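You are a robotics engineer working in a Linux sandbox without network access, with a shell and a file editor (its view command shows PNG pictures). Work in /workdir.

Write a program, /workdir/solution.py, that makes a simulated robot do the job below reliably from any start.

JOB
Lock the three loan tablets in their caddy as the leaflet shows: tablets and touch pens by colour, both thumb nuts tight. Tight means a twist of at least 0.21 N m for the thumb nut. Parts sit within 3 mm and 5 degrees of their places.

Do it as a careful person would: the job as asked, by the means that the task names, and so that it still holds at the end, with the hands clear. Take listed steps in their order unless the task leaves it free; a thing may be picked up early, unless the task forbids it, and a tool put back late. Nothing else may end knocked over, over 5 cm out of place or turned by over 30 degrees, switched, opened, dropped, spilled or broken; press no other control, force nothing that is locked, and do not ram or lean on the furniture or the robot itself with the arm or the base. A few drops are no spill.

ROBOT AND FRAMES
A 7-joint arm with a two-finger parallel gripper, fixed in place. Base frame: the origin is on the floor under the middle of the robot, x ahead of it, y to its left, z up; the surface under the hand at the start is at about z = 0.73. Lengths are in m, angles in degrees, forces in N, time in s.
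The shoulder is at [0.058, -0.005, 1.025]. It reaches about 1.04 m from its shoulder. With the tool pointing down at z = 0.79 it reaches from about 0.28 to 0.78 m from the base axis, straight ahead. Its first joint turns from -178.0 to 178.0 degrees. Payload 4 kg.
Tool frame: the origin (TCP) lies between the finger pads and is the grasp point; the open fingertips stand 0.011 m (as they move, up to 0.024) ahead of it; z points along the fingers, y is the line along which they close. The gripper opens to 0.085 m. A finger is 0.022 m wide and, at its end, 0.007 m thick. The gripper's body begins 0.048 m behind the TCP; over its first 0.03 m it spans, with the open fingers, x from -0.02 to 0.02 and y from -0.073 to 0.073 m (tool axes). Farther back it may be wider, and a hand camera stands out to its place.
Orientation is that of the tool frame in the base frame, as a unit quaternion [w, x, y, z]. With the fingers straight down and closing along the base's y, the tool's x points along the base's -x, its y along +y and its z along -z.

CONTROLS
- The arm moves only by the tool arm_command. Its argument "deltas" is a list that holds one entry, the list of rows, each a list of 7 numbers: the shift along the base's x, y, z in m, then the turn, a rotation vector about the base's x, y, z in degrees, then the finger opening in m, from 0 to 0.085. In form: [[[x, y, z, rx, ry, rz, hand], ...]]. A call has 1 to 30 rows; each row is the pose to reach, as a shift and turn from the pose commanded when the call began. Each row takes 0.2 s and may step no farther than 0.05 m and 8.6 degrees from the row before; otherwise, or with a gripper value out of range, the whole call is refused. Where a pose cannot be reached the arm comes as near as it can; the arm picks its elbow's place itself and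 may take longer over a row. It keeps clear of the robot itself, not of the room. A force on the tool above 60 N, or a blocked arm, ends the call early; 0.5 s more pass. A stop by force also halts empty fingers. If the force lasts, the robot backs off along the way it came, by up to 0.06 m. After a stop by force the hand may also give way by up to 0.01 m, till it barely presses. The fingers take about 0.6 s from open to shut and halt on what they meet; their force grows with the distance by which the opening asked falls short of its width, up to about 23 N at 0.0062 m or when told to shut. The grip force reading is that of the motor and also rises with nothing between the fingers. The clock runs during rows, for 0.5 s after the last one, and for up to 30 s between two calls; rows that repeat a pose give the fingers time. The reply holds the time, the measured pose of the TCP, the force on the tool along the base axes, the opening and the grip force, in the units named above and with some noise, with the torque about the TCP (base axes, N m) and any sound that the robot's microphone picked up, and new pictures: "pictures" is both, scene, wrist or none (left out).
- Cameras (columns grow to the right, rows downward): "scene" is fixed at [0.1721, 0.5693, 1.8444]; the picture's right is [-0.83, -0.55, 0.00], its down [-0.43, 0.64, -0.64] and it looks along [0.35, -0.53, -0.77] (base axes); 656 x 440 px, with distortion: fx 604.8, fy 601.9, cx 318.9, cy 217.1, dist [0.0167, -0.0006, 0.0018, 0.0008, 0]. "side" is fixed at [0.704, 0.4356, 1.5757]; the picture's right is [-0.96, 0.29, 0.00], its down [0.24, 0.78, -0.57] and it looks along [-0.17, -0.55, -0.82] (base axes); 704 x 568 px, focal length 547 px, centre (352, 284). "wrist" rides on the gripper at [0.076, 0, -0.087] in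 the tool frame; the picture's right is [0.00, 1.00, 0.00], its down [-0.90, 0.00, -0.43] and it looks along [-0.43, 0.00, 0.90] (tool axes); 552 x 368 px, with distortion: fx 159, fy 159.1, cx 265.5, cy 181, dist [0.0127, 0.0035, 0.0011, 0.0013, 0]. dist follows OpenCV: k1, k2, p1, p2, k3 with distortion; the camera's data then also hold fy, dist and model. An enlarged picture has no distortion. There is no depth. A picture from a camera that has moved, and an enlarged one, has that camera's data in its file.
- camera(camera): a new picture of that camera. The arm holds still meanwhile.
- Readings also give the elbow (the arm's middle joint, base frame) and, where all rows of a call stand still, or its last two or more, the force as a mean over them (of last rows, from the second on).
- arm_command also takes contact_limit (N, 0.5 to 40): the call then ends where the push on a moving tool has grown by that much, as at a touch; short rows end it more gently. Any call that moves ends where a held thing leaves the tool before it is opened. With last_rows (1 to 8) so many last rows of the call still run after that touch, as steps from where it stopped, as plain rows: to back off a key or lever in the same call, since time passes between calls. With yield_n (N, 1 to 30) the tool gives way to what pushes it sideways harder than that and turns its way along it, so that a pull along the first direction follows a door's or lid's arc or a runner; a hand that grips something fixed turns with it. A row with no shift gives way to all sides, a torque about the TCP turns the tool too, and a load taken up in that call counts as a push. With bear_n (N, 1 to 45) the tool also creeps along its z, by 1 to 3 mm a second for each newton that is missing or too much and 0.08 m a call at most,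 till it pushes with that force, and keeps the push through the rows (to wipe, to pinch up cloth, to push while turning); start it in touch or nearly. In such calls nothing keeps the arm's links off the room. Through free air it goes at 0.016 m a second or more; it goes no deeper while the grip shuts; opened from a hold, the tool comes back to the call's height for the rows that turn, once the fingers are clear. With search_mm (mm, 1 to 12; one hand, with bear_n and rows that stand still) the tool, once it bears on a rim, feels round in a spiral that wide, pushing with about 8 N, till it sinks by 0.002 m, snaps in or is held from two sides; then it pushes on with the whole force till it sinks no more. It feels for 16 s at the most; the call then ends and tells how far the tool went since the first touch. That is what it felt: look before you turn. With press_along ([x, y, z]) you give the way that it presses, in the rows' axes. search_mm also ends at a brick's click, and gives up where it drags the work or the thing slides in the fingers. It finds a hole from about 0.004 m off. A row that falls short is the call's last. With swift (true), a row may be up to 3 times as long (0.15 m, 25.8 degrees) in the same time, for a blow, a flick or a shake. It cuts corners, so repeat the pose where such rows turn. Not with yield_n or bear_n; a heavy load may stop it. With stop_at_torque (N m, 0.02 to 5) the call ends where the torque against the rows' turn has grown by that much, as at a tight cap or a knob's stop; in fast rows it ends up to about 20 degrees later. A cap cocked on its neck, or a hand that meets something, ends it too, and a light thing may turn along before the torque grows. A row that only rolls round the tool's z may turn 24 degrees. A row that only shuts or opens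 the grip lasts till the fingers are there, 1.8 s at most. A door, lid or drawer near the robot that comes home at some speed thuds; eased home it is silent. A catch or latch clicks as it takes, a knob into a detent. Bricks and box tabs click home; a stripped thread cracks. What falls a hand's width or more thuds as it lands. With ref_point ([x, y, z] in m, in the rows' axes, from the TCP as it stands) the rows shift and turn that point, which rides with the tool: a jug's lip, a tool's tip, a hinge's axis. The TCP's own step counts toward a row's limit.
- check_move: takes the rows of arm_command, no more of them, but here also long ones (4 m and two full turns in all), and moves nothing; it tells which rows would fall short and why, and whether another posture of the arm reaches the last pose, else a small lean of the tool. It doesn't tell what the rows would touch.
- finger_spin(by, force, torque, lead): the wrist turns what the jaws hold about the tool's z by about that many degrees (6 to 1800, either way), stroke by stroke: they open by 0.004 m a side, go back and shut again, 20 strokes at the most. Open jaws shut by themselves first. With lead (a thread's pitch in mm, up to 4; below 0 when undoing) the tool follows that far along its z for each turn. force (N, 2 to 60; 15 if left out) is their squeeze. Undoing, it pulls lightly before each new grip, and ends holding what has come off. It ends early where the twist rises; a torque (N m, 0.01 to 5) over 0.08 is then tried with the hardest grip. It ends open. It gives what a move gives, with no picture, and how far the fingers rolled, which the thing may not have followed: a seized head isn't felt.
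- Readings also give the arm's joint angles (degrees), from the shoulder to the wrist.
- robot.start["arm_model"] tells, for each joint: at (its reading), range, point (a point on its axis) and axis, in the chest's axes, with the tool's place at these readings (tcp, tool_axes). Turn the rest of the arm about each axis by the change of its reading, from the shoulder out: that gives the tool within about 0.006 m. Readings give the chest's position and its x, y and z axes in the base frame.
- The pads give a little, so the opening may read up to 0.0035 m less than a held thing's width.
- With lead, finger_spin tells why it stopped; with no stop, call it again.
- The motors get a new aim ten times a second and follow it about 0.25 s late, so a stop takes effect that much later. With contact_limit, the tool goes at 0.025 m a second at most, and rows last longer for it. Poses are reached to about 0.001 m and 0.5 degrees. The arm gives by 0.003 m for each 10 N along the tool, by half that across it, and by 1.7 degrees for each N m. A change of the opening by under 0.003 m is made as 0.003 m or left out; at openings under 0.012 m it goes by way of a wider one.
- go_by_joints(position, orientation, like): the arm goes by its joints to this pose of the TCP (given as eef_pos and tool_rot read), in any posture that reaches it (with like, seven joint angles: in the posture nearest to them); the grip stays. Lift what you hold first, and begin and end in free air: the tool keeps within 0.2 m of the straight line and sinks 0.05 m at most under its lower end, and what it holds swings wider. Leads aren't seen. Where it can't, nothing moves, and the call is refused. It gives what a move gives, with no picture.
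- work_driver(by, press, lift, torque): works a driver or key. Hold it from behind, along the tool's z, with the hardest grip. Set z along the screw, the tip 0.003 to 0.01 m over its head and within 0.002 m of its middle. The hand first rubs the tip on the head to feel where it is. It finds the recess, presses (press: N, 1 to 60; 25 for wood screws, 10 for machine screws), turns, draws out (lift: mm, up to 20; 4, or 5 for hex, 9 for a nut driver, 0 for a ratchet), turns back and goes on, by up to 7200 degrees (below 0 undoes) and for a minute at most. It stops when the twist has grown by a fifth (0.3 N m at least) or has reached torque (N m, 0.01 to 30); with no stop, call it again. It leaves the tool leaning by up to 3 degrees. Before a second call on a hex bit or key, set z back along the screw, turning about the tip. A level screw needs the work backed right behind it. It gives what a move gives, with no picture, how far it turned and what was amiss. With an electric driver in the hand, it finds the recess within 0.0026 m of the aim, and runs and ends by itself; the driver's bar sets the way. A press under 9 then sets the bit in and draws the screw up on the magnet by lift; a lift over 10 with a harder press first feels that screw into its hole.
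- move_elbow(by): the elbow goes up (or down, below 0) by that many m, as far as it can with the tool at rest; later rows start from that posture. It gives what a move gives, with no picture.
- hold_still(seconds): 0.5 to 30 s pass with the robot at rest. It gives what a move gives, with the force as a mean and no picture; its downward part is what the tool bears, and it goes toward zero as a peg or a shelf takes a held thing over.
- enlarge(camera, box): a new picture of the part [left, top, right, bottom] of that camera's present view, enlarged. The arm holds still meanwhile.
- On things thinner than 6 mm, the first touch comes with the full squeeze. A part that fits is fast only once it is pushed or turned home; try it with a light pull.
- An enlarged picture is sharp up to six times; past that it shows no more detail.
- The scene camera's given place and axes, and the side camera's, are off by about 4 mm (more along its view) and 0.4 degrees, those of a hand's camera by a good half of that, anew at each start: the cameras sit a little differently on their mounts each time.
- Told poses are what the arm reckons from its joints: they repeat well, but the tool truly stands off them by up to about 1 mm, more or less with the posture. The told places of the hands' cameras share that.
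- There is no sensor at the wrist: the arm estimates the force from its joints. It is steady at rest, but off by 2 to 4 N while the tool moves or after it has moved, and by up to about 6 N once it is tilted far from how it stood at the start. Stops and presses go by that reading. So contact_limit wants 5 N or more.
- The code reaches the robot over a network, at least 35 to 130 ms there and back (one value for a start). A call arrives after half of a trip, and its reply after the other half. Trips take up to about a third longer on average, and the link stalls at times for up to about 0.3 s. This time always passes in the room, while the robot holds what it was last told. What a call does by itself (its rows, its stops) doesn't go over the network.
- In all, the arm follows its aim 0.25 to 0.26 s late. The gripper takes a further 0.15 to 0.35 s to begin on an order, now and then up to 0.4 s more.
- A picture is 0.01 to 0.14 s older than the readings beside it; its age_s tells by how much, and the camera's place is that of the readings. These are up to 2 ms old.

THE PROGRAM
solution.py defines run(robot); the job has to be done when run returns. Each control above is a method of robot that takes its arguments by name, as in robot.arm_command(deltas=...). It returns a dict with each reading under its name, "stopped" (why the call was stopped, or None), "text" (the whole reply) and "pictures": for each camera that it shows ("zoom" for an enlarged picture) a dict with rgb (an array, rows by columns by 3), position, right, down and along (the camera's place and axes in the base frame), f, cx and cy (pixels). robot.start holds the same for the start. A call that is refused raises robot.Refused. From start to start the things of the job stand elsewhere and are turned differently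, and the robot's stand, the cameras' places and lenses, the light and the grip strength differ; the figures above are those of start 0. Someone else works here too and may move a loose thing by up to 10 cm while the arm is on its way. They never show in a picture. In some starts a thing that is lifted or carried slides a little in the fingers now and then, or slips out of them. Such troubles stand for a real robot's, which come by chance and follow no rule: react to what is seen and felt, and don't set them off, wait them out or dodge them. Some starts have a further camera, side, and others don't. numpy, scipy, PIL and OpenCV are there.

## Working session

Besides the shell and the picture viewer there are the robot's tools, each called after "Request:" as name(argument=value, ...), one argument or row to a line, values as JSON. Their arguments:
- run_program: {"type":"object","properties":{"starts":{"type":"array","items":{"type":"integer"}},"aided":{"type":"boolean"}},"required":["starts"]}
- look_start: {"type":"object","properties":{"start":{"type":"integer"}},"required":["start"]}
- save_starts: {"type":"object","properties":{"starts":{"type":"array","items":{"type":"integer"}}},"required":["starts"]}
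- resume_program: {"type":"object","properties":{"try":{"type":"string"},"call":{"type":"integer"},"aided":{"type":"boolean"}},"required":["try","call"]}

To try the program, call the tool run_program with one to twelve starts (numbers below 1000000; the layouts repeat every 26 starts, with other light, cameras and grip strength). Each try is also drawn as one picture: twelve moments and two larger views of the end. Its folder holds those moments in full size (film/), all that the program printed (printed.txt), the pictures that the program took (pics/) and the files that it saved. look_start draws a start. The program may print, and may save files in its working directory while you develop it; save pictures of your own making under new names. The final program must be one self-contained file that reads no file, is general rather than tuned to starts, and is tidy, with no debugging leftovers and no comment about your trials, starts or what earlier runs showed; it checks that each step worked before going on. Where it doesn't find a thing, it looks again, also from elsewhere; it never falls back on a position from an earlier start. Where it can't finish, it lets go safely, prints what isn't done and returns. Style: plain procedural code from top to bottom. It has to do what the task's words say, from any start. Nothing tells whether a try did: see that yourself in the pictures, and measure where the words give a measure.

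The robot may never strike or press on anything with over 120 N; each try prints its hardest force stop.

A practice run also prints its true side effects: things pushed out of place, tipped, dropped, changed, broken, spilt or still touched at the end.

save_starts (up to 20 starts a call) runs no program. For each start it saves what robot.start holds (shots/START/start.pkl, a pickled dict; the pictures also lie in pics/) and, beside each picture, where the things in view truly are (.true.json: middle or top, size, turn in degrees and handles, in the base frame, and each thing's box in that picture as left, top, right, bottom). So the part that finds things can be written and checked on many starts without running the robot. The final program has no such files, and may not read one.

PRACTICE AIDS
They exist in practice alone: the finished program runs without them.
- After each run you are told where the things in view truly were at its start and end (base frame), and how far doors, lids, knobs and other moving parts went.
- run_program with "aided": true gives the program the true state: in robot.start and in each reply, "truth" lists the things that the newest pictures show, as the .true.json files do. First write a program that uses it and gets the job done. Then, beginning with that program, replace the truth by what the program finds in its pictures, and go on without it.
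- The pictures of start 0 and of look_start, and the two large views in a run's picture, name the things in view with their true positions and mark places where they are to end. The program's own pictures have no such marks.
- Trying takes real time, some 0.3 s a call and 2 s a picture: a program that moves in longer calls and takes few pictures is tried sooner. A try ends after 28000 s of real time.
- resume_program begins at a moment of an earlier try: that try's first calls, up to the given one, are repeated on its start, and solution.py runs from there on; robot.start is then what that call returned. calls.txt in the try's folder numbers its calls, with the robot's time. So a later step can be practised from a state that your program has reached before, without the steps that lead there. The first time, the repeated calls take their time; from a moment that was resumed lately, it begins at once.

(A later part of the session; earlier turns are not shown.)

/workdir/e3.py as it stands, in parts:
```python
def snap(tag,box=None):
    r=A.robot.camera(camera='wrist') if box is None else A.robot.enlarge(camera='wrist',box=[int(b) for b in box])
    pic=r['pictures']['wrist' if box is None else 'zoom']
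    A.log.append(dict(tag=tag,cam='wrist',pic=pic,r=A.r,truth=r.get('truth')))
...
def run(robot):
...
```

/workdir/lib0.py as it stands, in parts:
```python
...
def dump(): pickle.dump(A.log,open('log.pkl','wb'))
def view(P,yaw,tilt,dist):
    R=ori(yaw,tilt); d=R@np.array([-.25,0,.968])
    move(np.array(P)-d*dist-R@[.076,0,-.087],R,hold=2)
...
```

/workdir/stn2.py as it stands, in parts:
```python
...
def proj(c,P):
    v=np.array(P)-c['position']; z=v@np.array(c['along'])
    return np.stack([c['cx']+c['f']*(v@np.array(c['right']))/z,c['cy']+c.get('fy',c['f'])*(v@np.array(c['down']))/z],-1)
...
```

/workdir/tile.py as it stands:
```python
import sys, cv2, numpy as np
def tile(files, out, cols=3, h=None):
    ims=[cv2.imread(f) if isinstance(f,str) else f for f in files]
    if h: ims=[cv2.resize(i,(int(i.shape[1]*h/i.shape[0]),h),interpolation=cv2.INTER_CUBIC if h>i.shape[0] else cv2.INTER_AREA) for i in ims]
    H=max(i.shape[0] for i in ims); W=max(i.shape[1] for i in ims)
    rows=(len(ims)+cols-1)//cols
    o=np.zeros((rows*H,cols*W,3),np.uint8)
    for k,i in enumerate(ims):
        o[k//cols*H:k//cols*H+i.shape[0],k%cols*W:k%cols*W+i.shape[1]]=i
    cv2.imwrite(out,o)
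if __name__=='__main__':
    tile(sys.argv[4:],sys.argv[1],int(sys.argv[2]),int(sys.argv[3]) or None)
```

View /workdir/pics/t.png

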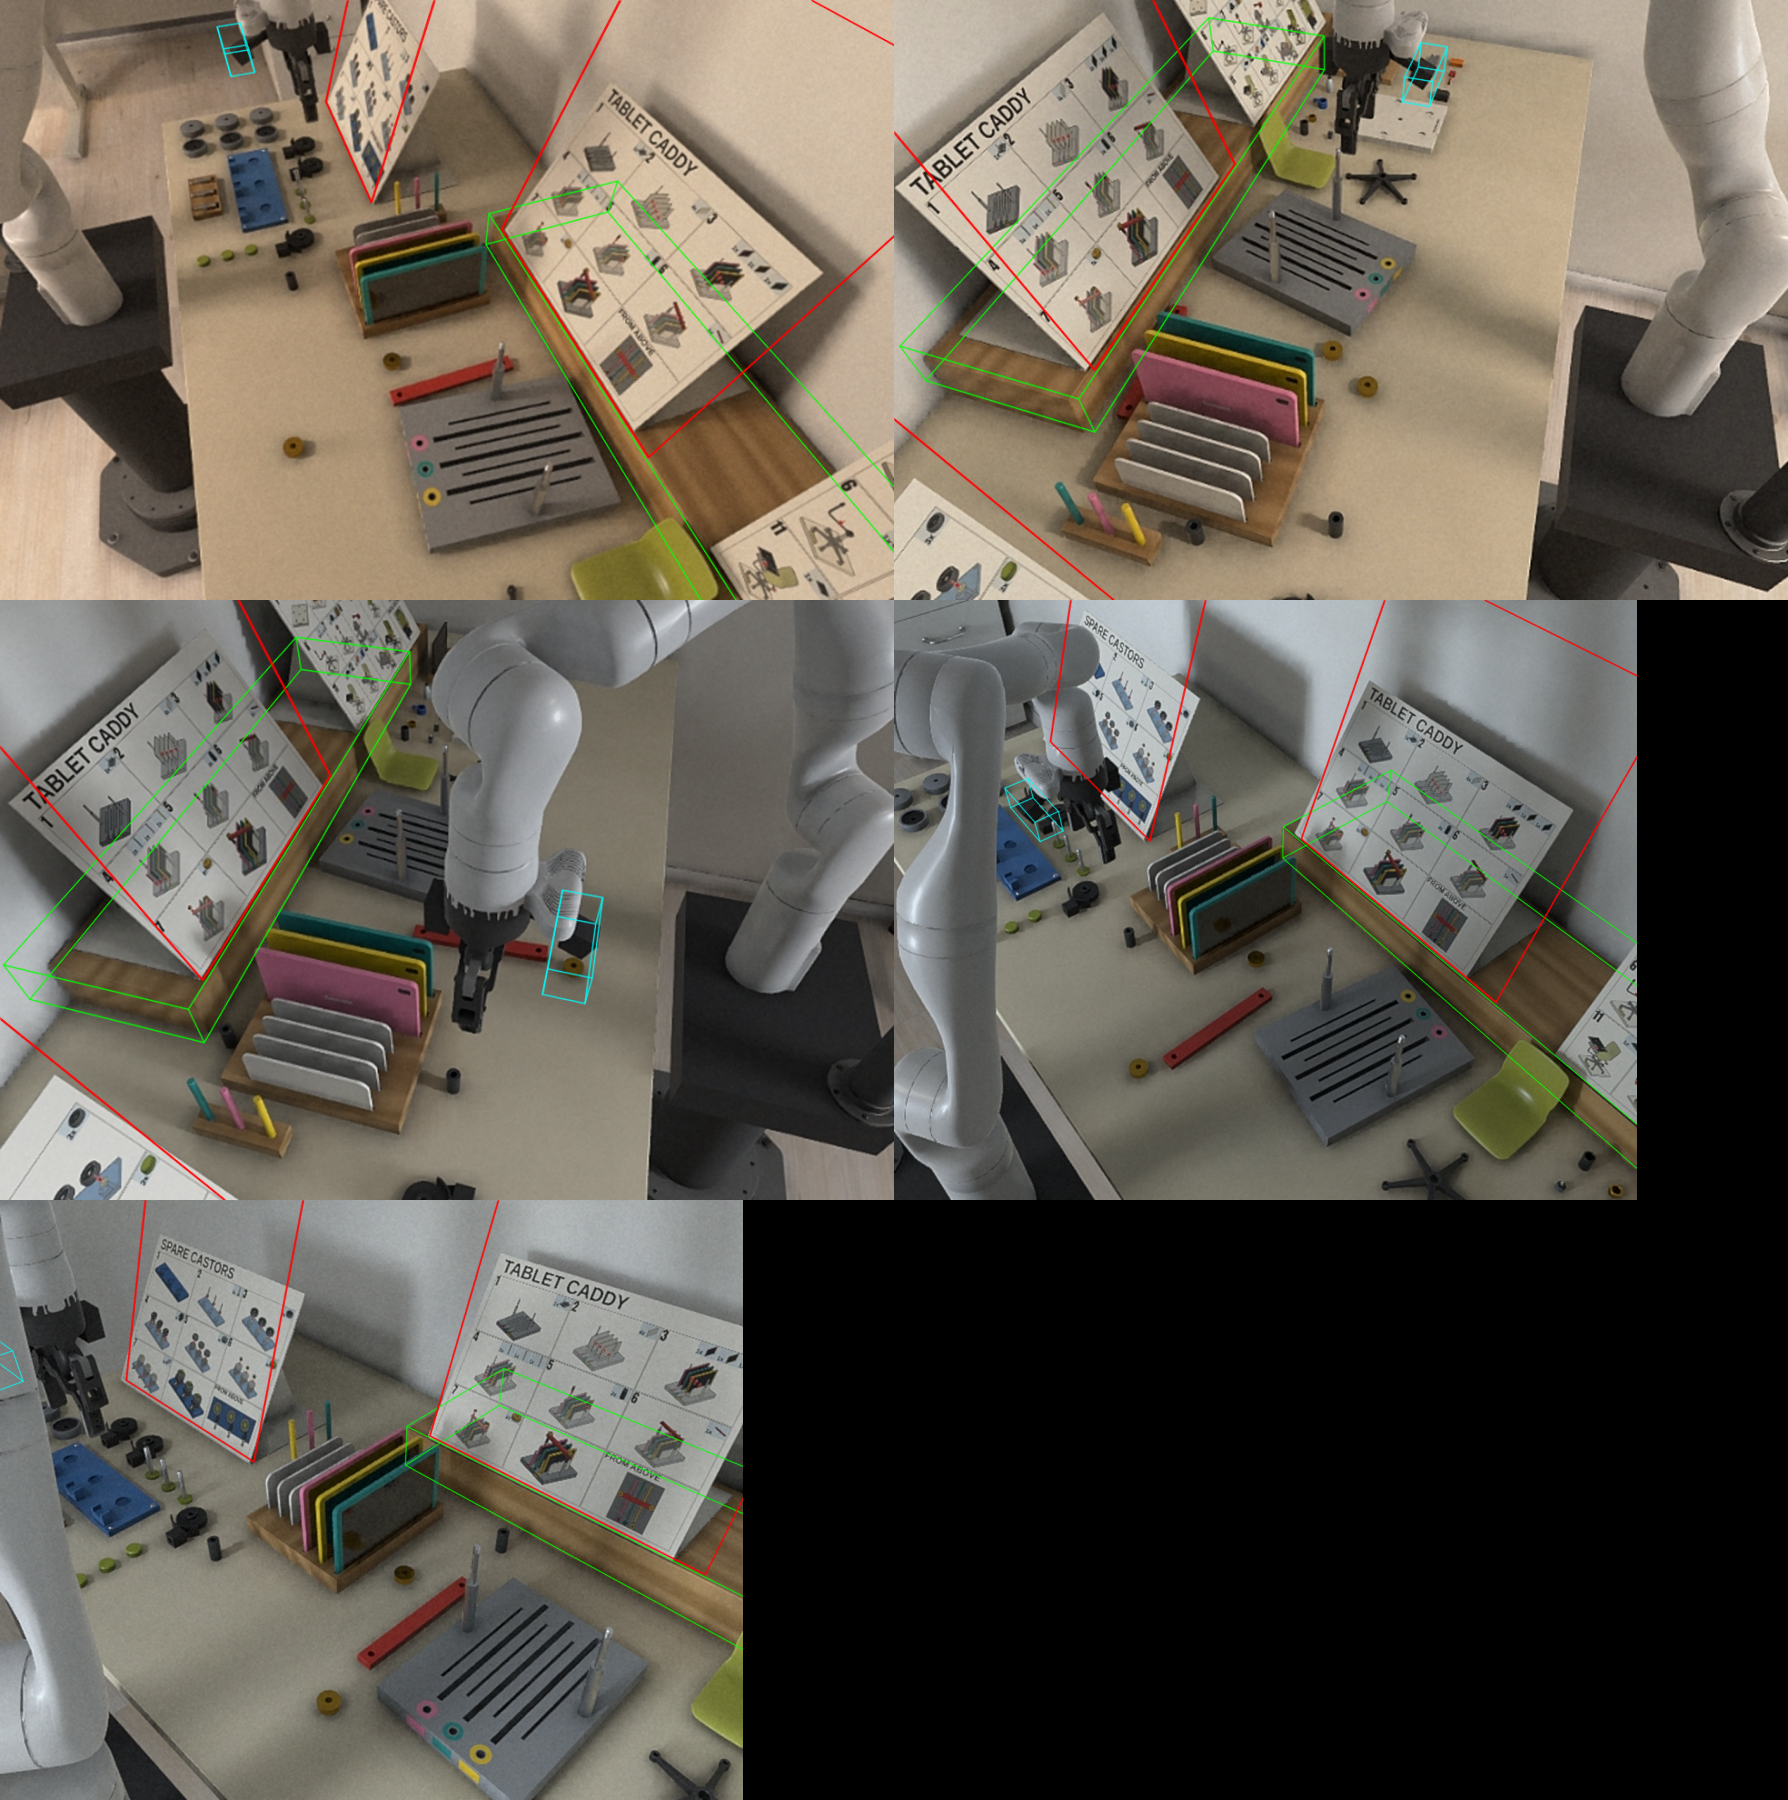

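```bash
cd /workdir
mkdir -p src && cat > src/a_head.py <<'E'
"""Locks the three loan tablets in their caddy, in the leaflet's order.

Dividers, tablets, touch pens, sleeves, lock bar, thumb nuts: each part is found with the hand
camera, gripped in a way that keeps the hand clear of its neighbours, lowered into its place by
feel and checked in a picture.  Lengths are in metres, angles in degrees, poses are 4 x 4 matrices.
"""
from itertools import product
from types import SimpleNamespace as Record

import cv2
import numpy as np
from numpy.linalg import inv, norm
from scipy.optimize import least_squares
from scipy.spatial.transform import Rotation

# The robot.
SHOULDER = np.array([0.06, 0.0, 1.025])
UPPER_ARM, FOREARM, HAND = 0.4208, 0.3143, 0.3095
FINGERTIP = 0.0232                      # how far the nearly shut fingers end ahead of the TCP
PAD = 0.011                             # half the width of a finger
WIDE = 0.085
# A finger's outline: distance back from its tip, thickness, half width.
FINGER = np.array([[0.000, 0.007, 0.011], [0.010, 0.008, 0.011], [0.013, 0.013, 0.012],
                   [0.034, 0.015, 0.0135], [0.039, 0.023, 0.0195], [0.050, 0.031, 0.0195],
                   [0.088, 0.061, 0.0195], [0.104, 0.061, 0.0195]])

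# The table and the caddy.  The caddy's frame lies in the middle of its slots, on its top face,
# with x along the slots, away from the pen holes.
TABLE = 0.730
BASE_HEIGHT = 0.026
SLOT_DEPTH = 0.020
COLOUR_ROWS = {"pink": 0.04, "teal": 0.0, "yellow": -0.04}
DIVIDER_ROWS = (-0.06, 0.06, -0.02, 0.02)
PEN_HOLES = -0.128
POST_ROWS = (-0.088, 0.088)
POST_SHOULDER, POST_TOP = 0.084, 0.143
PITCH = 0.00125
CLEAR = TABLE + BASE_HEIGHT + POST_TOP + 0.022      # whatever is above this height passes over everything

# The rack.  Its frame lies on the table under the middle tablet, with y towards the dividers.
RACK_FLOOR = 0.004
RACK_TABLETS = (0.0325, 0.0, -0.0325)
RACK_DIVIDERS = (0.1457, 0.1187, 0.0917, 0.0647)
RACK_PENS = ((0.025, 0.2045), (0.065, 0.2045), (0.105, 0.2045))

# The parts.  A part's frame lies in the middle of its underside.  Each kind has its size, the turns
# that leave it alike, the finger opening to take it with, how deep and how far off its middle
# it may be gripped (best first), and how far it goes down after meeting its slot or post.
ANY_TURN = tuple(range(0, 360, 15))
DIVIDER = Record(name="divider", size=(0.160, 0.004, 0.085), turns=(0, 180), opening=0.012,
                 depths=(0.024, 0.017, 0.010), offsets=(0, -0.006, -0.012, -0.018), entry=SLOT_DEPTH)
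TABLET = Record(name="tablet", size=(0.213, 0.007, 0.138), turns=(0,), opening=0.016,
                depths=(0.028, 0.022, 0.017), offsets=(0,), entry=SLOT_DEPTH)
PEN = Record(name="touch pen", size=(0.009, 0.009, 0.110), turns=ANY_TURN, opening=0.020,
             depths=(0.028, 0.020, 0.013), offsets=(0,), entry=SLOT_DEPTH)
SLEEVE = Record(name="sleeve", size=(0.018, 0.018, 0.036), turns=ANY_TURN, opening=0.028,
                depths=(0.020, 0.014, 0.009), offsets=(0,), entry=0.059)
BAR = Record(name="lock bar", size=(0.204, 0.024, 0.012), turns=(0, 180), opening=0.034,
             depths=(0.0095,), offsets=(0, -0.01, 0.01, -0.02, 0.02, -0.03, 0.03), entry=0.023)
NUT = Record(name="thumb nut", size=(0.030, 0.030, 0.014), turns=ANY_TURN, opening=0.040,
             depths=(0.0115,), offsets=(0,), entry=0.004)

# Weights on linear red, green and blue that are higher inside an edge than outside it.
TONES = {"dark": (-0.33, -0.34, -0.33), "light": (0.33, 0.34, 0.33), "pink": (0.5, -1.0, 0.5),
         "teal": (-1.0, 0.6, 0.4), "yellow": (0.3, 0.7, -1.0), "red": (0.3, -1.0, -0.3),
         "brown": (0.0, -0.3, -0.7)}

# What the program knows about the robot and the room; run() fills it.
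world = Record()


class Setback(Exception):
    """A step did not work out; the message says what was seen or felt."""


# ------------------------------------------------------------------------------------------- poses

def pose(x=0.0, y=0.0, z=0.0, yaw=0.0, pitch=0.0, roll=0.0):
    matrix = np.eye(4)
    matrix[:3, :3] = Rotation.from_euler("ZYX", [yaw, pitch, roll], degrees=True).as_matrix()
    matrix[:3, 3] = x, y, z
    return matrix


def apply(frame, points):
    return np.asarray(points) @ frame[:3, :3].T + frame[:3, 3]


def shifted(frame, shift):
    moved = frame.copy()
    moved[:3, 3] += shift
    return moved


def raised(frame, height):
    return shifted(frame, [0, 0, height])


def wrap(angle):
    return (angle + 180) % 360 - 180


def heading(frame):
    """The turn of a frame about the vertical; for the tool, the side on which its camera is."""
    side = frame[:2, 1] * np.sign(frame[2, 2])
    return np.degrees(np.arctan2(-side[0], side[1]))


def bearing(point):
    return np.degrees(np.arctan2(point[1] - SHOULDER[1], point[0] - SHOULDER[0]))


def radius(point):
    return norm(point[:2] - SHOULDER[:2])


def direction(angle):
    return np.array([np.cos(np.radians(angle)), np.sin(np.radians(angle)), 0.0])


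def tool_down(yaw, tilt=0.0, lean=0.0):
    """The tool pointing down, tilted to point towards its camera's side and leaned across its jaws."""
    return pose(yaw=yaw, roll=lean) @ pose(pitch=-tilt, roll=180)


E
cat > src/c_vision.py <<'E'
# ---------------------------------------------------------------------------------------- pictures

# Where the hand camera sits on the tool by design; its axes are right, down and along.
CAMERA_MOUNT = pose(0.0757, 0, -0.0871, pitch=-25.47) @ pose(yaw=90)


def told_camera(picture):
    frame = np.eye(4)
    axes = np.array([picture["right"], picture["down"], picture["along"]]).T
    frame[:3, :3] = Rotation.from_matrix(axes).as_matrix()
    frame[:3, 3] = picture["position"]
    return frame


def as_view(picture):
    """A picture in linear light, with its lens and the pose of the tool that took it."""
    tool = shifted(told_camera(picture) @ inv(CAMERA_MOUNT), -world.camera_bias)
    light = (np.asarray(picture["rgb"], np.float32) / 255) ** 2.2
    lens = np.array([[picture["f"], 0, picture["cx"]], [0, picture.get("fy", picture["f"]), picture["cy"]], [0, 0, 1]])
    return Record(light=cv2.GaussianBlur(light, (0, 0), 0.8), lens=lens, tool=tool, gap=world.gap)


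def project(view, points, eye=None):
    local = apply(inv(view.tool @ (world.eye if eye is None else eye)), points) @ view.lens.T
    return local[:, :2] / np.maximum(local[:, 2:], 1e-3)


def take_view(points, margin=0.012):
    """An enlarged picture of the hand camera that shows these points and a margin around them."""
    size = np.array(world.picture_size)
    around = np.vstack([np.atleast_2d(points) + margin * direction(angle) for angle in (0, 90, 180, 270)])
    pixels = np.clip(project(Record(tool=world.tool, lens=world.lens), around), 0, size)
    low, high = pixels.min(0), pixels.max(0)
    half = size / 2 * np.clip(((high - low) / size).max(), 1 / 6, 0.9)
    middle = np.clip((low + high) / 2, half + 1, size - half - 1)
    box = [int(value) for value in (*(middle - half), *(middle + half))]
    return as_view(world.robot.enlarge(camera="wrist", box=box)["pictures"]["zoom"])


def colour_maps(view):
    """For each colour of the job, how much each pixel looks like it; "dark" is a log brightness."""
    red, green, blue = np.log(view.light + 0.002).transpose(2, 0, 1)
    warm, cool = red - green, blue - green
    maps = {"pink": np.minimum(np.minimum(warm - 0.55, 1.7 - warm), cool + 0.02), "teal": -0.5 - warm,
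            "yellow": np.minimum(-1.3 - cool, warm - 0.12), "red": np.minimum(warm - 1.4, 0.2 - cool)}
    maps = {name: np.clip(0.5 + value / 0.2, 0, 1) for name, value in maps.items()}
    maps["dark"] = -np.maximum(np.maximum(red, green), blue) / 1.5
    return maps


def colour_share(view, colour, points):
    columns, rows = project(view, points).astype(np.float32).T[:, None]
    return float(cv2.remap(colour_maps(view)[colour], columns, rows, cv2.INTER_LINEAR).mean())


def spot(view, patches, yaws, least):
    """Rough poses on the table, best first, of a thing made of patches that stand out in colour.

    A patch is (its possible colours, its middle on the thing, its length, its width)."""
    step, maps = 0.002, colour_maps(view)
    camera = view.tool @ world.eye
    height, width = view.light.shape[:2]
    rays = np.array([[column, row, 1] for column in (0, width) for row in (0, height)]) @ (camera[:3, :3] @ inv(view.lens)).T
    corners = camera[:3, 3] + rays * ((TABLE - camera[2, 3]) / np.minimum(rays[:, 2], -0.3))[:, None]
    middle = corners.mean(0)
    half = int(min(norm(corners - middle, axis=1).max(), 0.5) / step)
    found = []
    for yaw in yaws:
        grid = pose(*middle[:2], world.table, yaw) @ pose(-half * step, -half * step)
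        score = np.inf
        for colours, place, length, breadth in patches:
            plane = (inv(camera) @ grid @ pose(*place))[:3, [0, 1, 3]] * [step, step, 1]
            boxes = [tuple(2 * int((side * scale + more) / step / 2) + 1 for side in (length, breadth))
                     for scale, more in ((0.75, 0), (1, 0.004), (1, 0.014))]
            best = -np.inf
            for colour in colours:
                top = cv2.warpPerspective(maps[colour], view.lens @ plane, (2 * half, 2 * half),
                                          flags=cv2.INTER_LINEAR | cv2.WARP_INVERSE_MAP, borderMode=cv2.BORDER_REPLICATE)
                core, inner, outer = (cv2.boxFilter(top, -1, box, normalize=False) for box in boxes)
                areas = np.prod(boxes, axis=1)
                best = np.maximum(best, core / areas[0] - (outer - inner) / (areas[2] - areas[1]))
            score = np.minimum(score, best).astype(np.float32)
        peaks = (score > least) & (score == cv2.dilate(score, np.ones((11, 11))))
        found += [(score[row, column], grid @ pose(column * step, row * step)) for row, column in np.argwhere(peaks)]
    poses = []
    for _, frame in sorted(found, key=lambda item: -item[0]):
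        if all(norm(frame[:3, 3] - other[:3, 3]) > 0.02 or abs(wrap(heading(frame) - heading(other))) > 30 for other in poses):
            poses.append(frame)
    return poses


# ------------------------------------------------------------------------------------ edge fitting
# An outline is an array with one row for each point of an edge: the point, the edge's direction,
# the direction out of the shape, and the tone.

def line(start, end, tone, spacing=0.004):
    """A level edge with its shape on the left."""
    start, end = np.array(start, float), np.array(end, float)
    along = (end - start) / norm(end - start)
    count = max(3, int(norm(end - start) / spacing))
    return np.array([[*(start + (end - start) * (index + 0.5) / count), *along, along[1], -along[0], 0, *TONES[tone]]
                     for index in range(count)])


def strip(x, y, z, length, width, tone, corner=0.002):
    """The four edges of a level rectangle, short of its corners."""
    ahead, side, end = length / 2, width / 2, max(0.2 * width, width / 2 - corner)
    return np.vstack([line((x - ahead + corner, y - side, z), (x + ahead - corner, y - side, z), tone),
                      line((x + ahead - corner, y + side, z), (x - ahead + corner, y + side, z), tone),
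                      line((x + ahead, y - end, z), (x + ahead, y + end, z), tone),
                      line((x - ahead, y + end, z), (x - ahead, y - end, z), tone)])


def circle(x, y, z, diameter, tone):
    return np.array([[*([x, y, z] + direction(angle) * diameter / 2), *direction(angle + 90), *direction(angle), *TONES[tone]]
                     for angle in range(0, 360, 10)])


def placed(frame, outline):
    turn = frame[:3, :3].T
    return np.hstack([apply(frame, outline[:, :3]), outline[:, 3:6] @ turn, outline[:, 6:9] @ turn, outline[:, 9:]])


def in_sight(view, points, solids):
    """Which of the points lie in the picture with none of the solids or the gripper before them."""
    pixels = project(view, points)
    seen = ((pixels > 4) & (pixels < np.array(view.light.shape[1::-1]) - 5)).all(1)
    camera = (view.tool @ world.eye)[:3, 3]
    for frame, low, high in [*solids, (view.tool, *gripper_boxes(view.gap, with_camera=False))]:
        origin = apply(inv(frame), camera)
        rays = (apply(inv(frame), points) - origin + 1e-9)[:, None]
        first, second = (np.atleast_2d(low) - origin) / rays, (np.atleast_2d(high) - origin) / rays
        enter, leave = np.minimum(first, second).max(2), np.maximum(first, second).min(2)
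        seen &= ~((enter < leave) & (enter > 0) & (enter < 0.985)).any(1)
    return seen


def find_edges(view, outline, reach):
    """For each point of an outline in the room, the sharpest edge of its tone within reach."""
    points = outline[:, :3]
    pixels = project(view, points)
    along, out = (project(view, points + 1e-4 * outline[:, part]) - pixels for part in (slice(3, 6), slice(6, 9)))
    across = along[:, ::-1] * [1, -1] / norm(along, axis=1)[:, None]
    scale = (across * out).sum(1) / 1e-4
    across, scale = across * np.sign(scale)[:, None], np.maximum(abs(scale), 200)
    offsets = np.linspace(-1, 1, 61) * (reach * scale[:, None] + 1.5)
    spacing = offsets[:, 1] - offsets[:, 0]
    samples = (pixels[:, None] + offsets[..., None] * across[:, None]).astype(np.float32)
    colours = cv2.remap(view.light, samples[..., 0], samples[..., 1], cv2.INTER_CUBIC, borderMode=cv2.BORDER_REPLICATE)
    profile = (colours * outline[:, None, 9:]).sum(2)
    fall = cv2.GaussianBlur(-np.gradient(profile, axis=1) / spacing[:, None], (9, 1), 1.5)
    rows, peak = np.arange(len(points)), fall.argmax(1).clip(1, 59)
    before, top, after = (fall[rows, peak + shift] for shift in (-1, 0, 1))
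    sharp = (top > 0.04 * (colours[rows, peak].mean(1) + 0.01)) & (top >= np.maximum(before, after))
    offset = offsets[rows, peak] + spacing * (before - after) / np.minimum(2 * (before - 2 * top + after), -1e-9)
    return Record(view=view, sharp=sharp, pixels=pixels + offset[:, None] * across, across=across / scale[:, None])


def misfit(edges, points, eye=None):
    """How far, in the room, each point lies beside the edge that was found for it."""
    return ((project(edges.view, points, eye) - edges.pixels) * edges.across).sum(1)[edges.sharp]


def nudge(change):
    return pose(*change[:3], yaw=change[5], pitch=change[4], roll=change[3])


def solve(misfits, spread, reach):
    """The change of parameters, each likely within its spread, that brings most misfits to nought."""
    spread = np.array(spread, float)
    free = np.flatnonzero(spread)

    def change(values):
        return np.bincount(free, values, len(spread)) * spread

    def residuals(values):
        errors = misfits(change(values)) / (reach / 4)
        return np.concatenate([np.sign(errors) * np.sqrt(np.log1p(errors ** 2)), values])

    return change(least_squares(residuals, np.zeros(len(free)), max_nfev=15).x)


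def fit(view, outline, frame, spread, solids=(), reach=0.004):
    """Moves a pose until its outline lies on the picture's edges; also gives the share that does.

    The spread tells how far the pose may be off along and about its own axes."""
    share = 0.0
    for scope in (reach, max(reach / 2, 0.002), 0.0015, 0.0008):
        visible = outline[in_sight(view, apply(frame, outline[:, :3]), solids)]
        if len(visible) < 12:
            return frame, 0.0
        edges = find_edges(view, placed(frame, visible), scope)
        frame = frame @ nudge(solve(lambda change: misfit(edges, apply(frame @ nudge(change), visible[:, :3])), spread, scope))
        share = (abs(misfit(edges, apply(frame, visible[:, :3]))) < 0.0005).sum() / len(visible)
    return frame, share


E
cat > src/b_solids.py <<'E'
# ------------------------------------------------------------------------------------------ solids
# A solid is (frame, low corners, high corners): one or more boxes in one frame.

def gripper_boxes(opening, with_camera=True):
    """The gripper in the tool's frame, its fingers cut into slices."""
    tip = FINGERTIP - 1.7 * opening ** 2
    boxes = [(-0.02, -0.043, -0.08, 0.02, 0.043, -0.062), (-0.038, -0.045, -0.2, 0.038, 0.045, -0.08)]
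    if with_camera:
        boxes.append((0.03, -0.03, -0.13, 0.1, 0.03, -0.075))
    for back in np.arange(0, FINGER[-1, 0], 0.004):
        thickness, half = (np.interp(back, FINGER[:, 0], FINGER[:, column]) for column in (1, 2))
        inner = opening / 2 * np.interp(back, (0.05, 0.09), (1, 0.3))
        boxes += [(-half, inner, tip - back - 0.004, half, inner + thickness, tip - back),
                  (-half, -inner - thickness, tip - back - 0.004, half, -inner, tip - back)]
    return np.array(boxes)[:, :3], np.array(boxes)[:, 3:]


def gripper_points(opening):
    low, high = gripper_boxes(opening)
    shares = np.array([(x, y, 1) for x, y in product(np.linspace(0, 1, 3), np.linspace(0, 1, 7))])
    return (low[:, None] + shares * (high - low)[:, None]).reshape(-1, 3)


def block(frame, size):
    return frame, np.array(size) * [-0.5, -0.5, 0], np.array(size) * [0.5, 0.5, 1]


def furniture():
    """The rack, the pen holder, the shelf behind them and the two leaning leaflets."""
    if world.rack is None:
        return []
    return [(world.rack, [[-0.12, -0.051, 0], [0.005, 0.19, 0], [0.175, -1, 0]],
             [[0.12, 0.157, 0.024], [0.125, 0.22, 0.03], [0.45, 0.09, 0.08]]),
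            (world.rack @ pose(0.18, 0, 0.08, pitch=25), [0, -1, 0], [0.15, 0.045, 0.36]),
            (world.rack @ pose(pitch=25), [0, 0.285, 0], [0.2, 0.7, 0.36])]


def caddy(base):
    """The base with its posts and the parts that are in it."""
    solids = [block(base @ pose(-0.014, 0, -BASE_HEIGHT), (0.264, 0.208, BASE_HEIGHT))]
    for row in POST_ROWS:
        solids += [block(base @ pose(0, row), (0.015, 0.015, POST_SHOULDER)), block(base @ pose(0, row), (0.008, 0.008, POST_TOP))]
    return solids + [block(base @ part.seat, part.kind.size) for part in world.parts if part.seated]


def surroundings(but=None):
    """Everything known to stand in the room, except one part."""
    waiting = [part for part in world.parts if part is not but and not part.seated and part.pose is not None]
    return (furniture() + ([] if world.base is None else caddy(world.base))
            + [block(part.pose, part.kind.size) for part in waiting])


def clearance(points, solids):
    """The least distance from the points to the solids."""
    least = np.inf
    for frame, low, high in solids:
        local = apply(inv(frame), points)[:, None]
        outside = np.maximum(np.maximum(low - local, local - high), 0)
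        least = min(least, (outside ** 2).sum(2).min())
    return np.sqrt(least)


E
cat > src/d_models.py <<'E'
# ----------------------------------------------------------------------------- what things look like

BASE_PATCHES = [((colour,), (PEN_HOLES, row, BASE_HEIGHT), 0.024, 0.024) for colour, row in COLOUR_ROWS.items()]
RACK_PATCHES = [(tuple(COLOUR_ROWS), (0, row, RACK_FLOOR + TABLET.size[2]), *TABLET.size[:2]) for row in RACK_TABLETS]


def base_outline():
    """The base's rim, its coloured rings and those of its slots and holes that are still empty."""
    outlines = [strip(-0.014, 0, 0, 0.264, 0.208, "brown")]
    outlines += [circle(PEN_HOLES, row, 0, 0.024, colour) for colour, row in COLOUR_ROWS.items()]
    for part in world.parts:
        x, y = part.seat[:2, 3]
        if part.kind is PEN and not part.seated:
            outlines.append(circle(x, y, 0, 0.010, "dark"))
        elif part.kind in (DIVIDER, TABLET) and not part.seated:
            play = 0.0008 if part.kind is DIVIDER else 0.0016
            outlines.append(strip(x, y, 0, part.kind.size[0] + play, part.kind.size[1] + play, "dark"))
    return np.vstack(outlines)


def rack_outline():
    """The rack's rim and the top edges of the dividers in it."""
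    tops = [placed(pose(0, row, RACK_FLOOR), part_outline(DIVIDER)) for row in RACK_DIVIDERS]
    return np.vstack([strip(0, 0.053, 0.024, 0.24, 0.208, "brown"), *tops])


def part_outline(kind, colour=None):
    """The edges of a part as seen from above."""
    length, width, height = kind.size
    if kind in (DIVIDER, TABLET):
        sides = strip(0, 0, height, length, width, colour or "light", corner=0.012)
        ends = abs(sides[:, 3]) < 0.5
        sides[ends, 0] -= 0.0005 * np.sign(sides[ends, 0])      # the top corners are rounded
        sides[ends, 2] -= 0.0055
        return np.vstack([sides, *[sides[ends]] * 3])
    if kind is PEN:
        return circle(0, 0, height - 0.0008, width, colour)
    if kind is SLEEVE:
        return np.vstack([circle(0, 0, height, width, "dark"), circle(0, 0, height, 0.009, "dark")])
    if kind is NUT:
        return circle(0, 0, height, 0.0294, "brown")
    return strip(0, 0, height, length, width, "red")


def finger_outline():
    """The grey flanks of the shut fingers, in the tool's frame."""
    flanks = [strip(0.005, side * 0.0042, 0, 0.0375, 0.0066, "light") for side in (-1, 1)]
    return placed(pose(PAD, pitch=90) @ pose(yaw=180), np.vstack(flanks))


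E
cat > off.py <<'E'
import pickle,glob,sys,time
exec(''.join(open(f).read() for f in sorted(glob.glob('/workdir/src/[a-d]_*.py'))))
from tile import tile
np.set_printoptions(precision=2,suppress=True,linewidth=200)
def load(d):
    L=pickle.load(open(d+'/log.pkl','rb')); T=L[0]['truth']
    w=L[0]['pics']['wrist']; world.camera_bias=(told_camera(w)@inv(CAMERA_MOUNT))[:3,3]-L[0]['r']['eef_pos']
    world.eye=CAMERA_MOUNT.copy(); world.table=TABLE; world.rack=world.base=None
    world.parts=[Record(kind=DIVIDER,seat=pose(0,r),seated=False,pose=None) for r in DIVIDER_ROWS]+[Record(kind=k,seat=pose(x,r),seated=False,pose=None) for r in COLOUR_ROWS.values() for k,x in ((TABLET,0),(PEN,PEN_HOLES))]
    V={}
    for l in L[1:]:
        world.gap=l['r']['finger_gap']; v=as_view(l['pic']); v.rgb=l['pic']['rgb']; v.eef=np.array(l['r']['eef_pos']); V.setdefault(l['tag'],[]).append(v)
    g=lambda n:[t for t in T if t['name']==n]
    b=g('caddy base')[0]; tb=pose(*b['centre'][:2],.756,b['yaw']+90)@pose(.014)
    tabs=g('loan tablet'); tr=pose(*np.mean([t['centre'] for t in tabs],0)[:2],.73,tabs[0]['yaw']+90)
    return V,g,tb,tr
def dif(a,b):
    d=inv(b)@a; return np.r_[d[:3,3]*1000,np.degrees(np.arctan2(d[1,0],d[0,0]))]
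def draw(v,outline,frame,solids=(),k=2,col=(0,255,0)):
    im=cv2.resize(v.rgb[:,:,::-1],None,fx=k,fy=k,interpolation=cv2.INTER_CUBIC)
    P=apply(frame,outline[:,:3]); s=in_sight(v,P,solids)
    for q,o in zip(project(v,P),s):
        if abs(q).max()<3000: cv2.circle(im,(int((k*q[0]+(k-1)/2)*8),int((k*q[1]+(k-1)/2)*8)),7,col if o else (0,0,255),-1,cv2.LINE_AA,3)
    return im
E
cat > t1.py <<'E'
from off import *
for d in sorted(glob.glob('runs/019_*')):
    V,g,tb,tr=load(d); print(d,'bias',world.camera_bias*1000,'tool-eef',np.std([v.tool[:3,3]-v.eef for vs in V.values() for v in vs],0)*1000)
    for tag in ('survey-35','survey0','survey35','base0'):
        v=V[tag][0]; t=time.time(); c=spot(v,BASE_PATCHES,range(0,360,4),.3); t1=time.time()-t
        out=[]
        for f in c[:3]:
            f=raised(f,BASE_HEIGHT); f2,s=fit(v,base_outline(),f,(.01,.01,.003,0,0,3),reach=.006); out.append((dif(f,tb),dif(f2,tb),round(s,2)))
        print('  B',tag,len(c),round(t1,1),out)
    for tag in ('survey-35','survey0','survey35','rack0'):
        v=V[tag][0]; t=time.time(); c=spot(v,RACK_PATCHES,range(0,180,4),.25); t1=time.time()-t
        out=[]
        for f in c[:2]:
          for f in (f,f@pose(yaw=180)):
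            if abs(dif(f,tr)[3])>90: continue
            f2,s=fit(v,rack_outline(),f,(.01,.01,.002,0,0,3),reach=.008); out.append((dif(f,tr),dif(f2,tr),round(s,2)))
        print('  R',tag,len(c),round(t1,1),out)
E
python3 t1.py | sed 's/array//g;s/np.float64//g'
```

```text
runs/019_start1 bias [-0.02 -1.27 -0.22] tool-eef [0.16 0.17 0.22]
  B survey-35 3 3.3 [(([-4.52,  7.26,  0.  ,  3.  ]), ([-1.35, -1.25, -4.1 ,  0.2 ]), (0.55)), (([ -1.98, -21.05,   0.  ,  -9.  ]), ([ -4.32, -20.32,   0.76,  -9.11]), (0.07)), (([-9.98, 32.77,  0.  , 15.  ]), ([-7.79, 33.94,  3.3 , 14.86]), (0.06))]
  B survey0 0 4.3 []
  B survey35 0 4.9 []
  B base0 2 1.5 [(([-0.94,  6.27,  0.  ,  3.  ]), ([ 0.2 , -0.59, -2.93,  0.11]), (0.76)), (([ -0.02, -20.2 ,   0.  ,  -9.  ]), ([ -0.6 , -20.45,   1.65,  -8.94]), (0.1))]
  R survey-35 8 6.2 [(([21.21, -0.97,  0.  ,  0.  ]), ([15.98, -0.63, -2.74, -0.32]), (0.38)), (([-32.79,  -0.97,   0.  ,   0.  ]), ([-34.54,  -0.53,  -2.23,  -0.21]), (0.32))]
  R survey0 7 6.1 [(([21.36,  3.57,  0.  ,  0.  ]), ([15.7 , -0.5 , -7.8 , -0.06]), (0.42)), (([-26.64,   3.57,   0.  ,   0.  ]), ([-30.55,  -0.47, -10.06,  -0.63]), (0.3))]
  R survey35 0 6.5 []
  R rack0 24 2.6 [(([-15.47,   2.74,   0.  ,   0.  ]), ([-2.55, -0.01, -3.25, -0.25]), (0.59)), (([305.95,   4.16,   0.  ,  -4.  ]), ([305.95,   4.16,   0.  ,  -4.  ]), 0.0)]
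runs/019_start12 bias [-0.93  0.35 -0.41] tool-eef [0.17 0.2  0.16]
  B survey-35 2 2.7 [(([-0.76, -7.3 ,  0.  , -2.  ]), ([-1.34, -3.17,  3.44,  0.08]), (0.47)), (([-6.99, 19.77,  0.  , 10.  ]), ([-4.34, 18.85,  9.63, 10.62]), (0.07))]
  B survey0 2 3.9 [(([ 1.56, -9.2 ,  0.  , -2.  ]), ([ 2.07, -2.8 ,  6.44,  0.08]), (0.54)), (([-3.08, 17.5 ,  0.  , 10.  ]), ([-1.41, 20.79,  0.17, 11.28]), (0.07))]
  B survey35 0 3.8 []
  B base0 2 1.8 [(([ 2.31, -6.83,  0.  , -2.  ]), ([ 0.96, -2.35,  4.95,  0.09]), (0.66)), (([-4.31, 18.73,  0.  , 10.  ]), ([-2.55, 20.52, -3.77, 10.43]), (0.08))]
  R survey-35 0 4.2 []
  R survey0 16 4.8 [(([24.72, -1.95,  0.  ,  0.  ]), ([15.47, -1.18,  1.18,  0.82]), (0.33)), (([-29.28,  -3.95,   0.  ,   0.  ]), ([-26.94,  -1.72,   0.8 ,   0.12]), (0.28))]
  R survey35 6 5.0 [(([-23.67,  -2.82,   0.  ,   0.  ]), ([-26.41,  -0.83,   4.  ,   0.42]), (0.32)), (([28.33, -0.82,  0.  ,  0.  ]), ([19.98, -0.53,  3.29,  0.3 ]), (0.32))]
  R rack0 22 2.1 [(([-17.85,  -3.59,   0.  ,   0.  ]), ([-17.81,  -2.16,   4.41,   0.28]), (0.45)), (([108.15,  -3.59,   0.  ,   0.  ]), ([103.28,  -5.82,   6.1 ,  -4.62]), (0.13))]
runs/019_start18 bias [ 0.44  0.9  -0.34] tool-eef [0.16 0.12 0.19]
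  B survey-35 2 3.0 [(([-2.52,  9.17,  0.  ,  4.  ]), ([-0.74, 11.99,  0.12,  5.51]), (0.1)), (([  1.64, -19.69,   0.  ,  -8.  ]), ([ -2.24, -14.24,   5.94,  -8.25]), (0.11))]
  B survey0 0 2.9 []
  B survey35 0 3.8 []
  B base0 2 1.3 [(([ 2.23, -9.24,  0.  , -4.  ]), ([ 0.74, -0.81, -0.29, -0.73]), (0.73)), (([-1.62, 10.39,  0.  ,  4.  ]), ([ 0.56, 13.34,  1.57,  5.53]), (0.13))]
  R survey-35 5 4.0 [(([24.59, -1.46,  0.  ,  1.  ]), ([17.45, -1.45,  5.16, -0.46]), (0.32)), (([-29.44,  -0.4 ,   0.  ,   1.  ]), ([-27.14,  -0.51,  -0.47,  -0.39]), (0.4))]
  R survey0 4 5.0 [(([-229.99, -190.38,    0.  ,  -59.  ]), ([-229.99, -190.38,    0.  ,  -59.  ]), 0.0), (([  22.52, -233.98,    0.  ,   61.  ]), ([  35.88, -227.69,    0.09,   65.75]), (0.31))]
  R survey35 0 4.9 []
  R rack0 17 3.1 [(([-1.91,  0.66,  0.  ,  1.  ]), ([ 1.28, -0.17,  0.59, -0.35]), (0.61)), (([326.15,   0.39,   0.  ,   1.  ]), ([326.15,   0.39,   0.  ,   1.  ]), 0.0)]
runs/019_start24 bias [-0.85 -0.74 -0.35] tool-eef [0.13 0.17 0.15]
  B survey-35 2 3.0 [(([-0.11,  1.38,  0.  ,  3.  ]), ([ 1.49, -4.25, -4.16,  0.23]), (0.55)), (([  1.88, -27.16,   0.  ,  -9.  ]), ([ -1.27, -30.54,   7.25,  -9.84]), (0.08))]
  B survey0 3 2.6 [(([ 4.  , -5.75,  0.  , -1.  ]), ([ 3.75, -3.59, -0.95,  0.17]), (0.59)), (([-0.5 , 20.05,  0.  , 11.  ]), ([ 0.92, 20.16, -9.52, 11.42]), (0.08)), (([  2.35, -34.14,   0.  , -13.  ]), ([  0.93, -30.84,   6.92, -12.57]), (0.07))]
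  B survey35 0 3.8 []
  B base0 2 1.9 [(([ 2.88, -5.68,  0.  , -1.  ]), ([ 2.3 , -3.79, -1.63,  0.2 ]), (0.76)), (([-0.67, 20.49,  0.  , 11.  ]), ([-0.35, 21.67, -1.07, 11.64]), (0.11))]
  R survey-35 0 5.1 []
  R survey0 8 4.4 [(([ 44.85, 288.39,   0.  ,  88.  ]), ([ 46.71, 280.5 ,  -0.19,  89.47]), (0.38)), (([23.43, -7.82,  0.  ,  0.  ]), ([ 15.3 , -16.88,  15.89,  -0.36]), (0.22))]
  R survey35 5 4.5 [(([22.35, -3.39,  0.  ,  0.  ]), ([22.33, -1.89, -2.47, -0.03]), (0.46)), (([-42.77,   0.12,   0.  ,  -4.  ]), ([-41.18,  -1.97,  -2.28,   0.24]), (0.44))]
  R rack0 22 2.9 [(([-14.4 ,  -1.96,   0.  ,   0.  ]), ([-3.73, -3.15, -2.49, -0.01]), (0.57)), (([89.6 , -1.96,  0.  ,  0.  ]), ([87.39, -3.81, 10.52, -0.17]), (0.19))]
runs/019_start3 bias [-0.83 -0.65 -0.44] tool-eef [0.17 0.16 0.17]
  B survey-35 2 3.7 [(([-8.38,  6.54,  0.  ,  4.  ]), ([-4.13, -0.85,  1.82, -0.02]), (0.58)), (([ -3.34, -19.5 ,   0.  ,  -8.  ]), ([ -1.87, -13.68,   7.24,  -6.37]), (0.1))]
  B survey0 3 3.2 [(([-3.3 , -1.59,  0.  , -0.  ]), ([-1.9 , -2.22,  2.87, -0.14]), (0.61)), (([ -4.67, -28.26,   0.  , -12.  ]), ([ -5.98, -28.18,   0.78, -12.05]), (0.08)), (([-7.32, 26.06,  0.  , 12.  ]), ([-5.92, 25.46, -1.37, 11.59]), (0.09))]
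  B survey35 0 2.7 []
  B base0 2 1.5 [(([-4.22, -2.95,  0.  , -0.  ]), ([-1.59, -1.77,  3.37,  0.  ]), (0.66)), (([-4.88, 17.1 ,  0.  ,  8.  ]), ([-3.02, 14.54,  2.46,  7.26]), (0.12))]
  R survey-35 0 3.2 []
  R survey0 12 4.7 [(([ 42.69, 286.05,   0.  ,  88.  ]), ([ 42.77, 292.25,   0.19,  90.11]), (0.49)), (([ 41.34, 190.03,   0.  ,  88.  ]), ([ 45.18, 181.03,  17.15,  89.57]), (0.21))]
  R survey35 8 4.3 [(([23.82,  1.24,  0.  ,  0.  ]), ([19.7 ,  3.24, -0.8 , -0.29]), (0.41)), (([-30.18,   1.24,   0.  ,   0.  ]), ([-29.18,   3.21,   0.17,   0.09]), (0.4))]
  R rack0 23 2.2 [(([-10.81,  25.2 ,   0.  ,   0.  ]), ([-8.17, 29.39,  2.97, -0.17]), (0.41)), (([1.19, 1.2 , 0.  , 0.  ]), ([ 1.25,  2.28, -0.97, -0.24]), (0.43))]
runs/019_start7 bias [ 0.32 -1.19 -0.47] tool-eef [0.21 0.16 0.18]
  B survey-35 4 2.8 [(([-15.39, -73.9 ,   0.  , -34.  ]), ([-22.45, -68.53,   2.2 , -31.42]), (0.22)), (([ 33.26, -66.5 ,   0.  , -30.  ]), ([ 33.26, -66.5 ,   0.  , -30.  ]), 0.0), (([-20.03, -42.93,   0.  , -18.  ]), ([-18.39, -29.25,   2.03, -12.49]), (0.16))]
  B survey0 3 2.2 [(([0.21, 2.96, 0.  , 2.  ]), ([-0.6 ,  1.13,  2.46,  0.62]), (0.49)), (([-8.93, 30.67,  0.  , 14.  ]), ([-14.09,  27.59,   7.27,  12.89]), (0.11)), (([  1.72, -24.25,   0.  , -10.  ]), ([  3.54, -23.75, -12.95, -10.28]), (0.06))]
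  B survey35 3 2.0 [(([ 1.29, -7.6 ,  0.  , -2.  ]), ([-0.96, -0.18,  2.46,  0.77]), (0.47)), (([-4.82, 18.94,  0.  , 10.  ]), ([-4.41, 19.47,  9.98,  7.99]), (0.07)), (([ -3.59, -33.66,   0.  , -14.  ]), ([ -4.64, -30.56,   2.46, -12.7 ]), (0.06))]
  B base0 2 1.9 [(([-0.54, -4.97,  0.  , -2.  ]), ([-1.41,  0.28,  3.33,  0.62]), (0.74)), (([-5.57, 20.49,  0.  , 10.  ]), ([-3.02, 18.56,  3.2 ,  8.86]), (0.09))]
  R survey-35 12 4.8 [(([-186.55, -376.44,    0.  ,    7.  ]), ([-186.55, -376.44,    0.  ,    7.  ]), (0.0)), (([-162.16, -354.58,    0.  ,   27.  ]), ([-161.67, -355.54,    0.01,   25.43]), (0.02))]
  R survey0 0 4.7 []
  R survey35 7 4.5 [(([ 59.78, 306.76,   0.  ,  79.  ]), ([ 45.68, 305.86,   5.8 ,  89.53]), (0.23)), (([22.63, -0.36,  0.  , -1.  ]), ([25.63, -0.18,  3.47,  0.05]), (0.31))]
  R rack0 13 2.2 [(([-20.96,  -1.2 ,   0.  ,  -1.  ]), ([-19.85,   0.01,   4.06,   0.12]), (0.45)), (([324.92,   2.26,   0.  ,   3.  ]), ([324.92,   2.26,   0.  ,   3.  ]), 0.0)]
```

```bash
cd /workdir && sed -i 's/for scale, more in ((0.75, 0), (1, 0.004), (1, 0.014))\]/for more in (-0.002, 0.002, 0.012)]/; s/tuple(2 \* int((side \* scale + more) \/ step \/ 2) + 1 for side in (length, breadth))$/tuple(2 * int((side + more) \/ step \/ 2) + 1 for side in (length, breadth))/' src/c_vision.py && grep -n -A1 "boxes = \[tuple" src/c_vision.py && cat > t2.py <<'E'
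from off import *
def calib(views,base,fview=None,w=1):
    outline=base_outline()
    for scope in (.004,.002,.0015,.0008,.0008):
        sights=[]
        for v in views:
            vis=outline[in_sight(v,apply(base,outline[:,:3]),caddy(base))]
            sights.append((find_edges(v,placed(base,vis),scope),vis[:,:3]))
        ch=solve(lambda c:np.concatenate([misfit(e,apply(base@nudge(c[:6]),p),world.eye@nudge(c[6:])) for e,p in sights]),[.005]*3+[.2,.2,1]+[.003]*3+[.3]*3,scope)
        base=base@nudge(ch[:6]); world.eye=world.eye@nudge(ch[6:])
    return base
ims=[]
if __name__=='__main__':
  for d in sorted(glob.glob('runs/019_*')):
    V,g,tb,tr=load(d); views=[V['base%d'%i][0] for i in range(4)]
    b,s=fit(views[0],base_outline(),tb,(.01,.01,.003,0,0,3),reach=.006)
    t=time.time(); b=calib(views,b); e=inv(CAMERA_MOUNT)@world.eye
    print(d,round(time.time()-t,1),dif(b,tb),Rotation.from_matrix(b[:3,:3]).as_euler('ZYX',degrees=True)[1:],'eye',e[:3,3]*1000,Rotation.from_matrix(e[:3,:3]).as_rotvec(degrees=True))
    for v in views+V['open']:
        b2,s=fit(v,base_outline(),b,(.003,.003,.001,0,0,1),caddy(b)); print('    ',dif(b2,b),round(s,2),end='')
    v=V['shut'][0]; f,s=fit(v,finger_outline(),v.tool,(.002,.002,.002,0,0,0),reach=.0015) if 0 else (v.tool,0)
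    print(); im=cv2.resize(v.rgb[:,:,::-1],None,fx=2,fy=2,interpolation=cv2.INTER_CUBIC)
    for q in project(v,apply(f,finger_outline()[:,:3])): cv2.circle(im,(int((2*q[0]+.5)*8),int((2*q[1]+.5)*8)),14,(0,255,0),-1,cv2.LINE_AA,3)
    ims.append(cv2.convertScaleAbs(im[240:,400:800],alpha=1.6))
    pickle.dump((world.eye,b),open(d+'/cal.pkl','wb'))
  tile(ims,'pics/t.png',6,400)
E
python3 t2.py
```

```text
73:            boxes = [tuple(2 * int((side + more) / step / 2) + 1 for side in (length, breadth))
74-                     for more in (-0.002, 0.002, 0.012)]
runs/019_start1 1.5 [-0.54  0.04 -0.5   0.24] [0.32 0.07] eye [-0.84 -1.79 -2.88] [-0.37  0.06 -0.14]
     [ 0.26  0.   -0.13  0.01] 0.76     [-0.09 -0.03  0.08 -0.08] 0.85     [-0.05 -0.01 -0.12  0.01] 0.85     [-0.01  0.    0.07  0.07] 0.81     [-0.08  0.09  0.29  0.09] 0.83
runs/019_start12 1.1 [-0.16 -0.39  0.44  0.53] [ 0.18 -0.12] eye [0.17 0.35 4.33] [-0.12 -0.23 -0.48]
     [ 0.07 -0.03 -0.02  0.03] 0.68     [ 0.05  0.01  0.22 -0.07] 0.8     [0.02 0.03 0.03 0.03] 0.83     [-0.04  0.03 -0.19  0.01] 0.77     [-0.1   0.11 -0.02  0.05] 0.82
runs/019_start18 1.1 [-0.67 -1.27 -0.36 -0.73] [ 0.05 -0.05] eye [2.29 1.99 0.53] [ 0.08 -0.28 -0.03]
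     [-0.04 -0.03 -0.33  0.03] 0.74     [-0.09  0.01 -0.06 -0.02] 0.84     [-0.01  0.03  0.13  0.04] 0.81     [ 0.1  -0.01  0.08 -0.03] 0.84     [-0.13  0.28 -0.09 -0.03] 0.83
runs/019_start24 2.3 [ 0.4  -0.38  0.5   0.9 ] [ 0.04 -0.08] eye [-1.44  0.39 -2.72] [-0.24 -0.15 -0.71]
     [-0.01 -0.    0.23 -0.  ] 0.76     [ 0.1   0.01  0.11 -0.02] 0.85     [-0.02  0.03  0.09  0.01] 0.85     [-0.15  0.05 -0.33  0.  ] 0.82     [-0.22  0.18 -0.26  0.03] 0.84
runs/019_start3 1.2 [-0.53  0.31  0.73 -0.32] [ 0.15 -0.04] eye [2.86 1.28 2.08] [ 0.01 -0.15  0.26]
     [0.27 0.09 0.43 0.07] 0.66     [ 0.02  0.   -0.17 -0.03] 0.85     [0.13 0.02 0.21 0.02] 0.81     [-0.13 -0.05 -0.18 -0.03] 0.83     [ 0.07 -0.17 -0.25 -0.07] 0.81
runs/019_start7 1.5 [-0.5   0.61 -0.66  1.06] [ 0.2  -0.14] eye [-1.67 -0.57  4.51] [ 0.05  0.31 -0.44]
     [-0.04  0.02 -0.44 -0.01] 0.76     [0.13 0.03 0.22 0.03] 0.82     [ 0.07 -0.01 -0.   -0.03] 0.79     [-0.12  0.01 -0.05  0.02] 0.8     [-0.11  0.09  0.12  0.  ] 0.81
```

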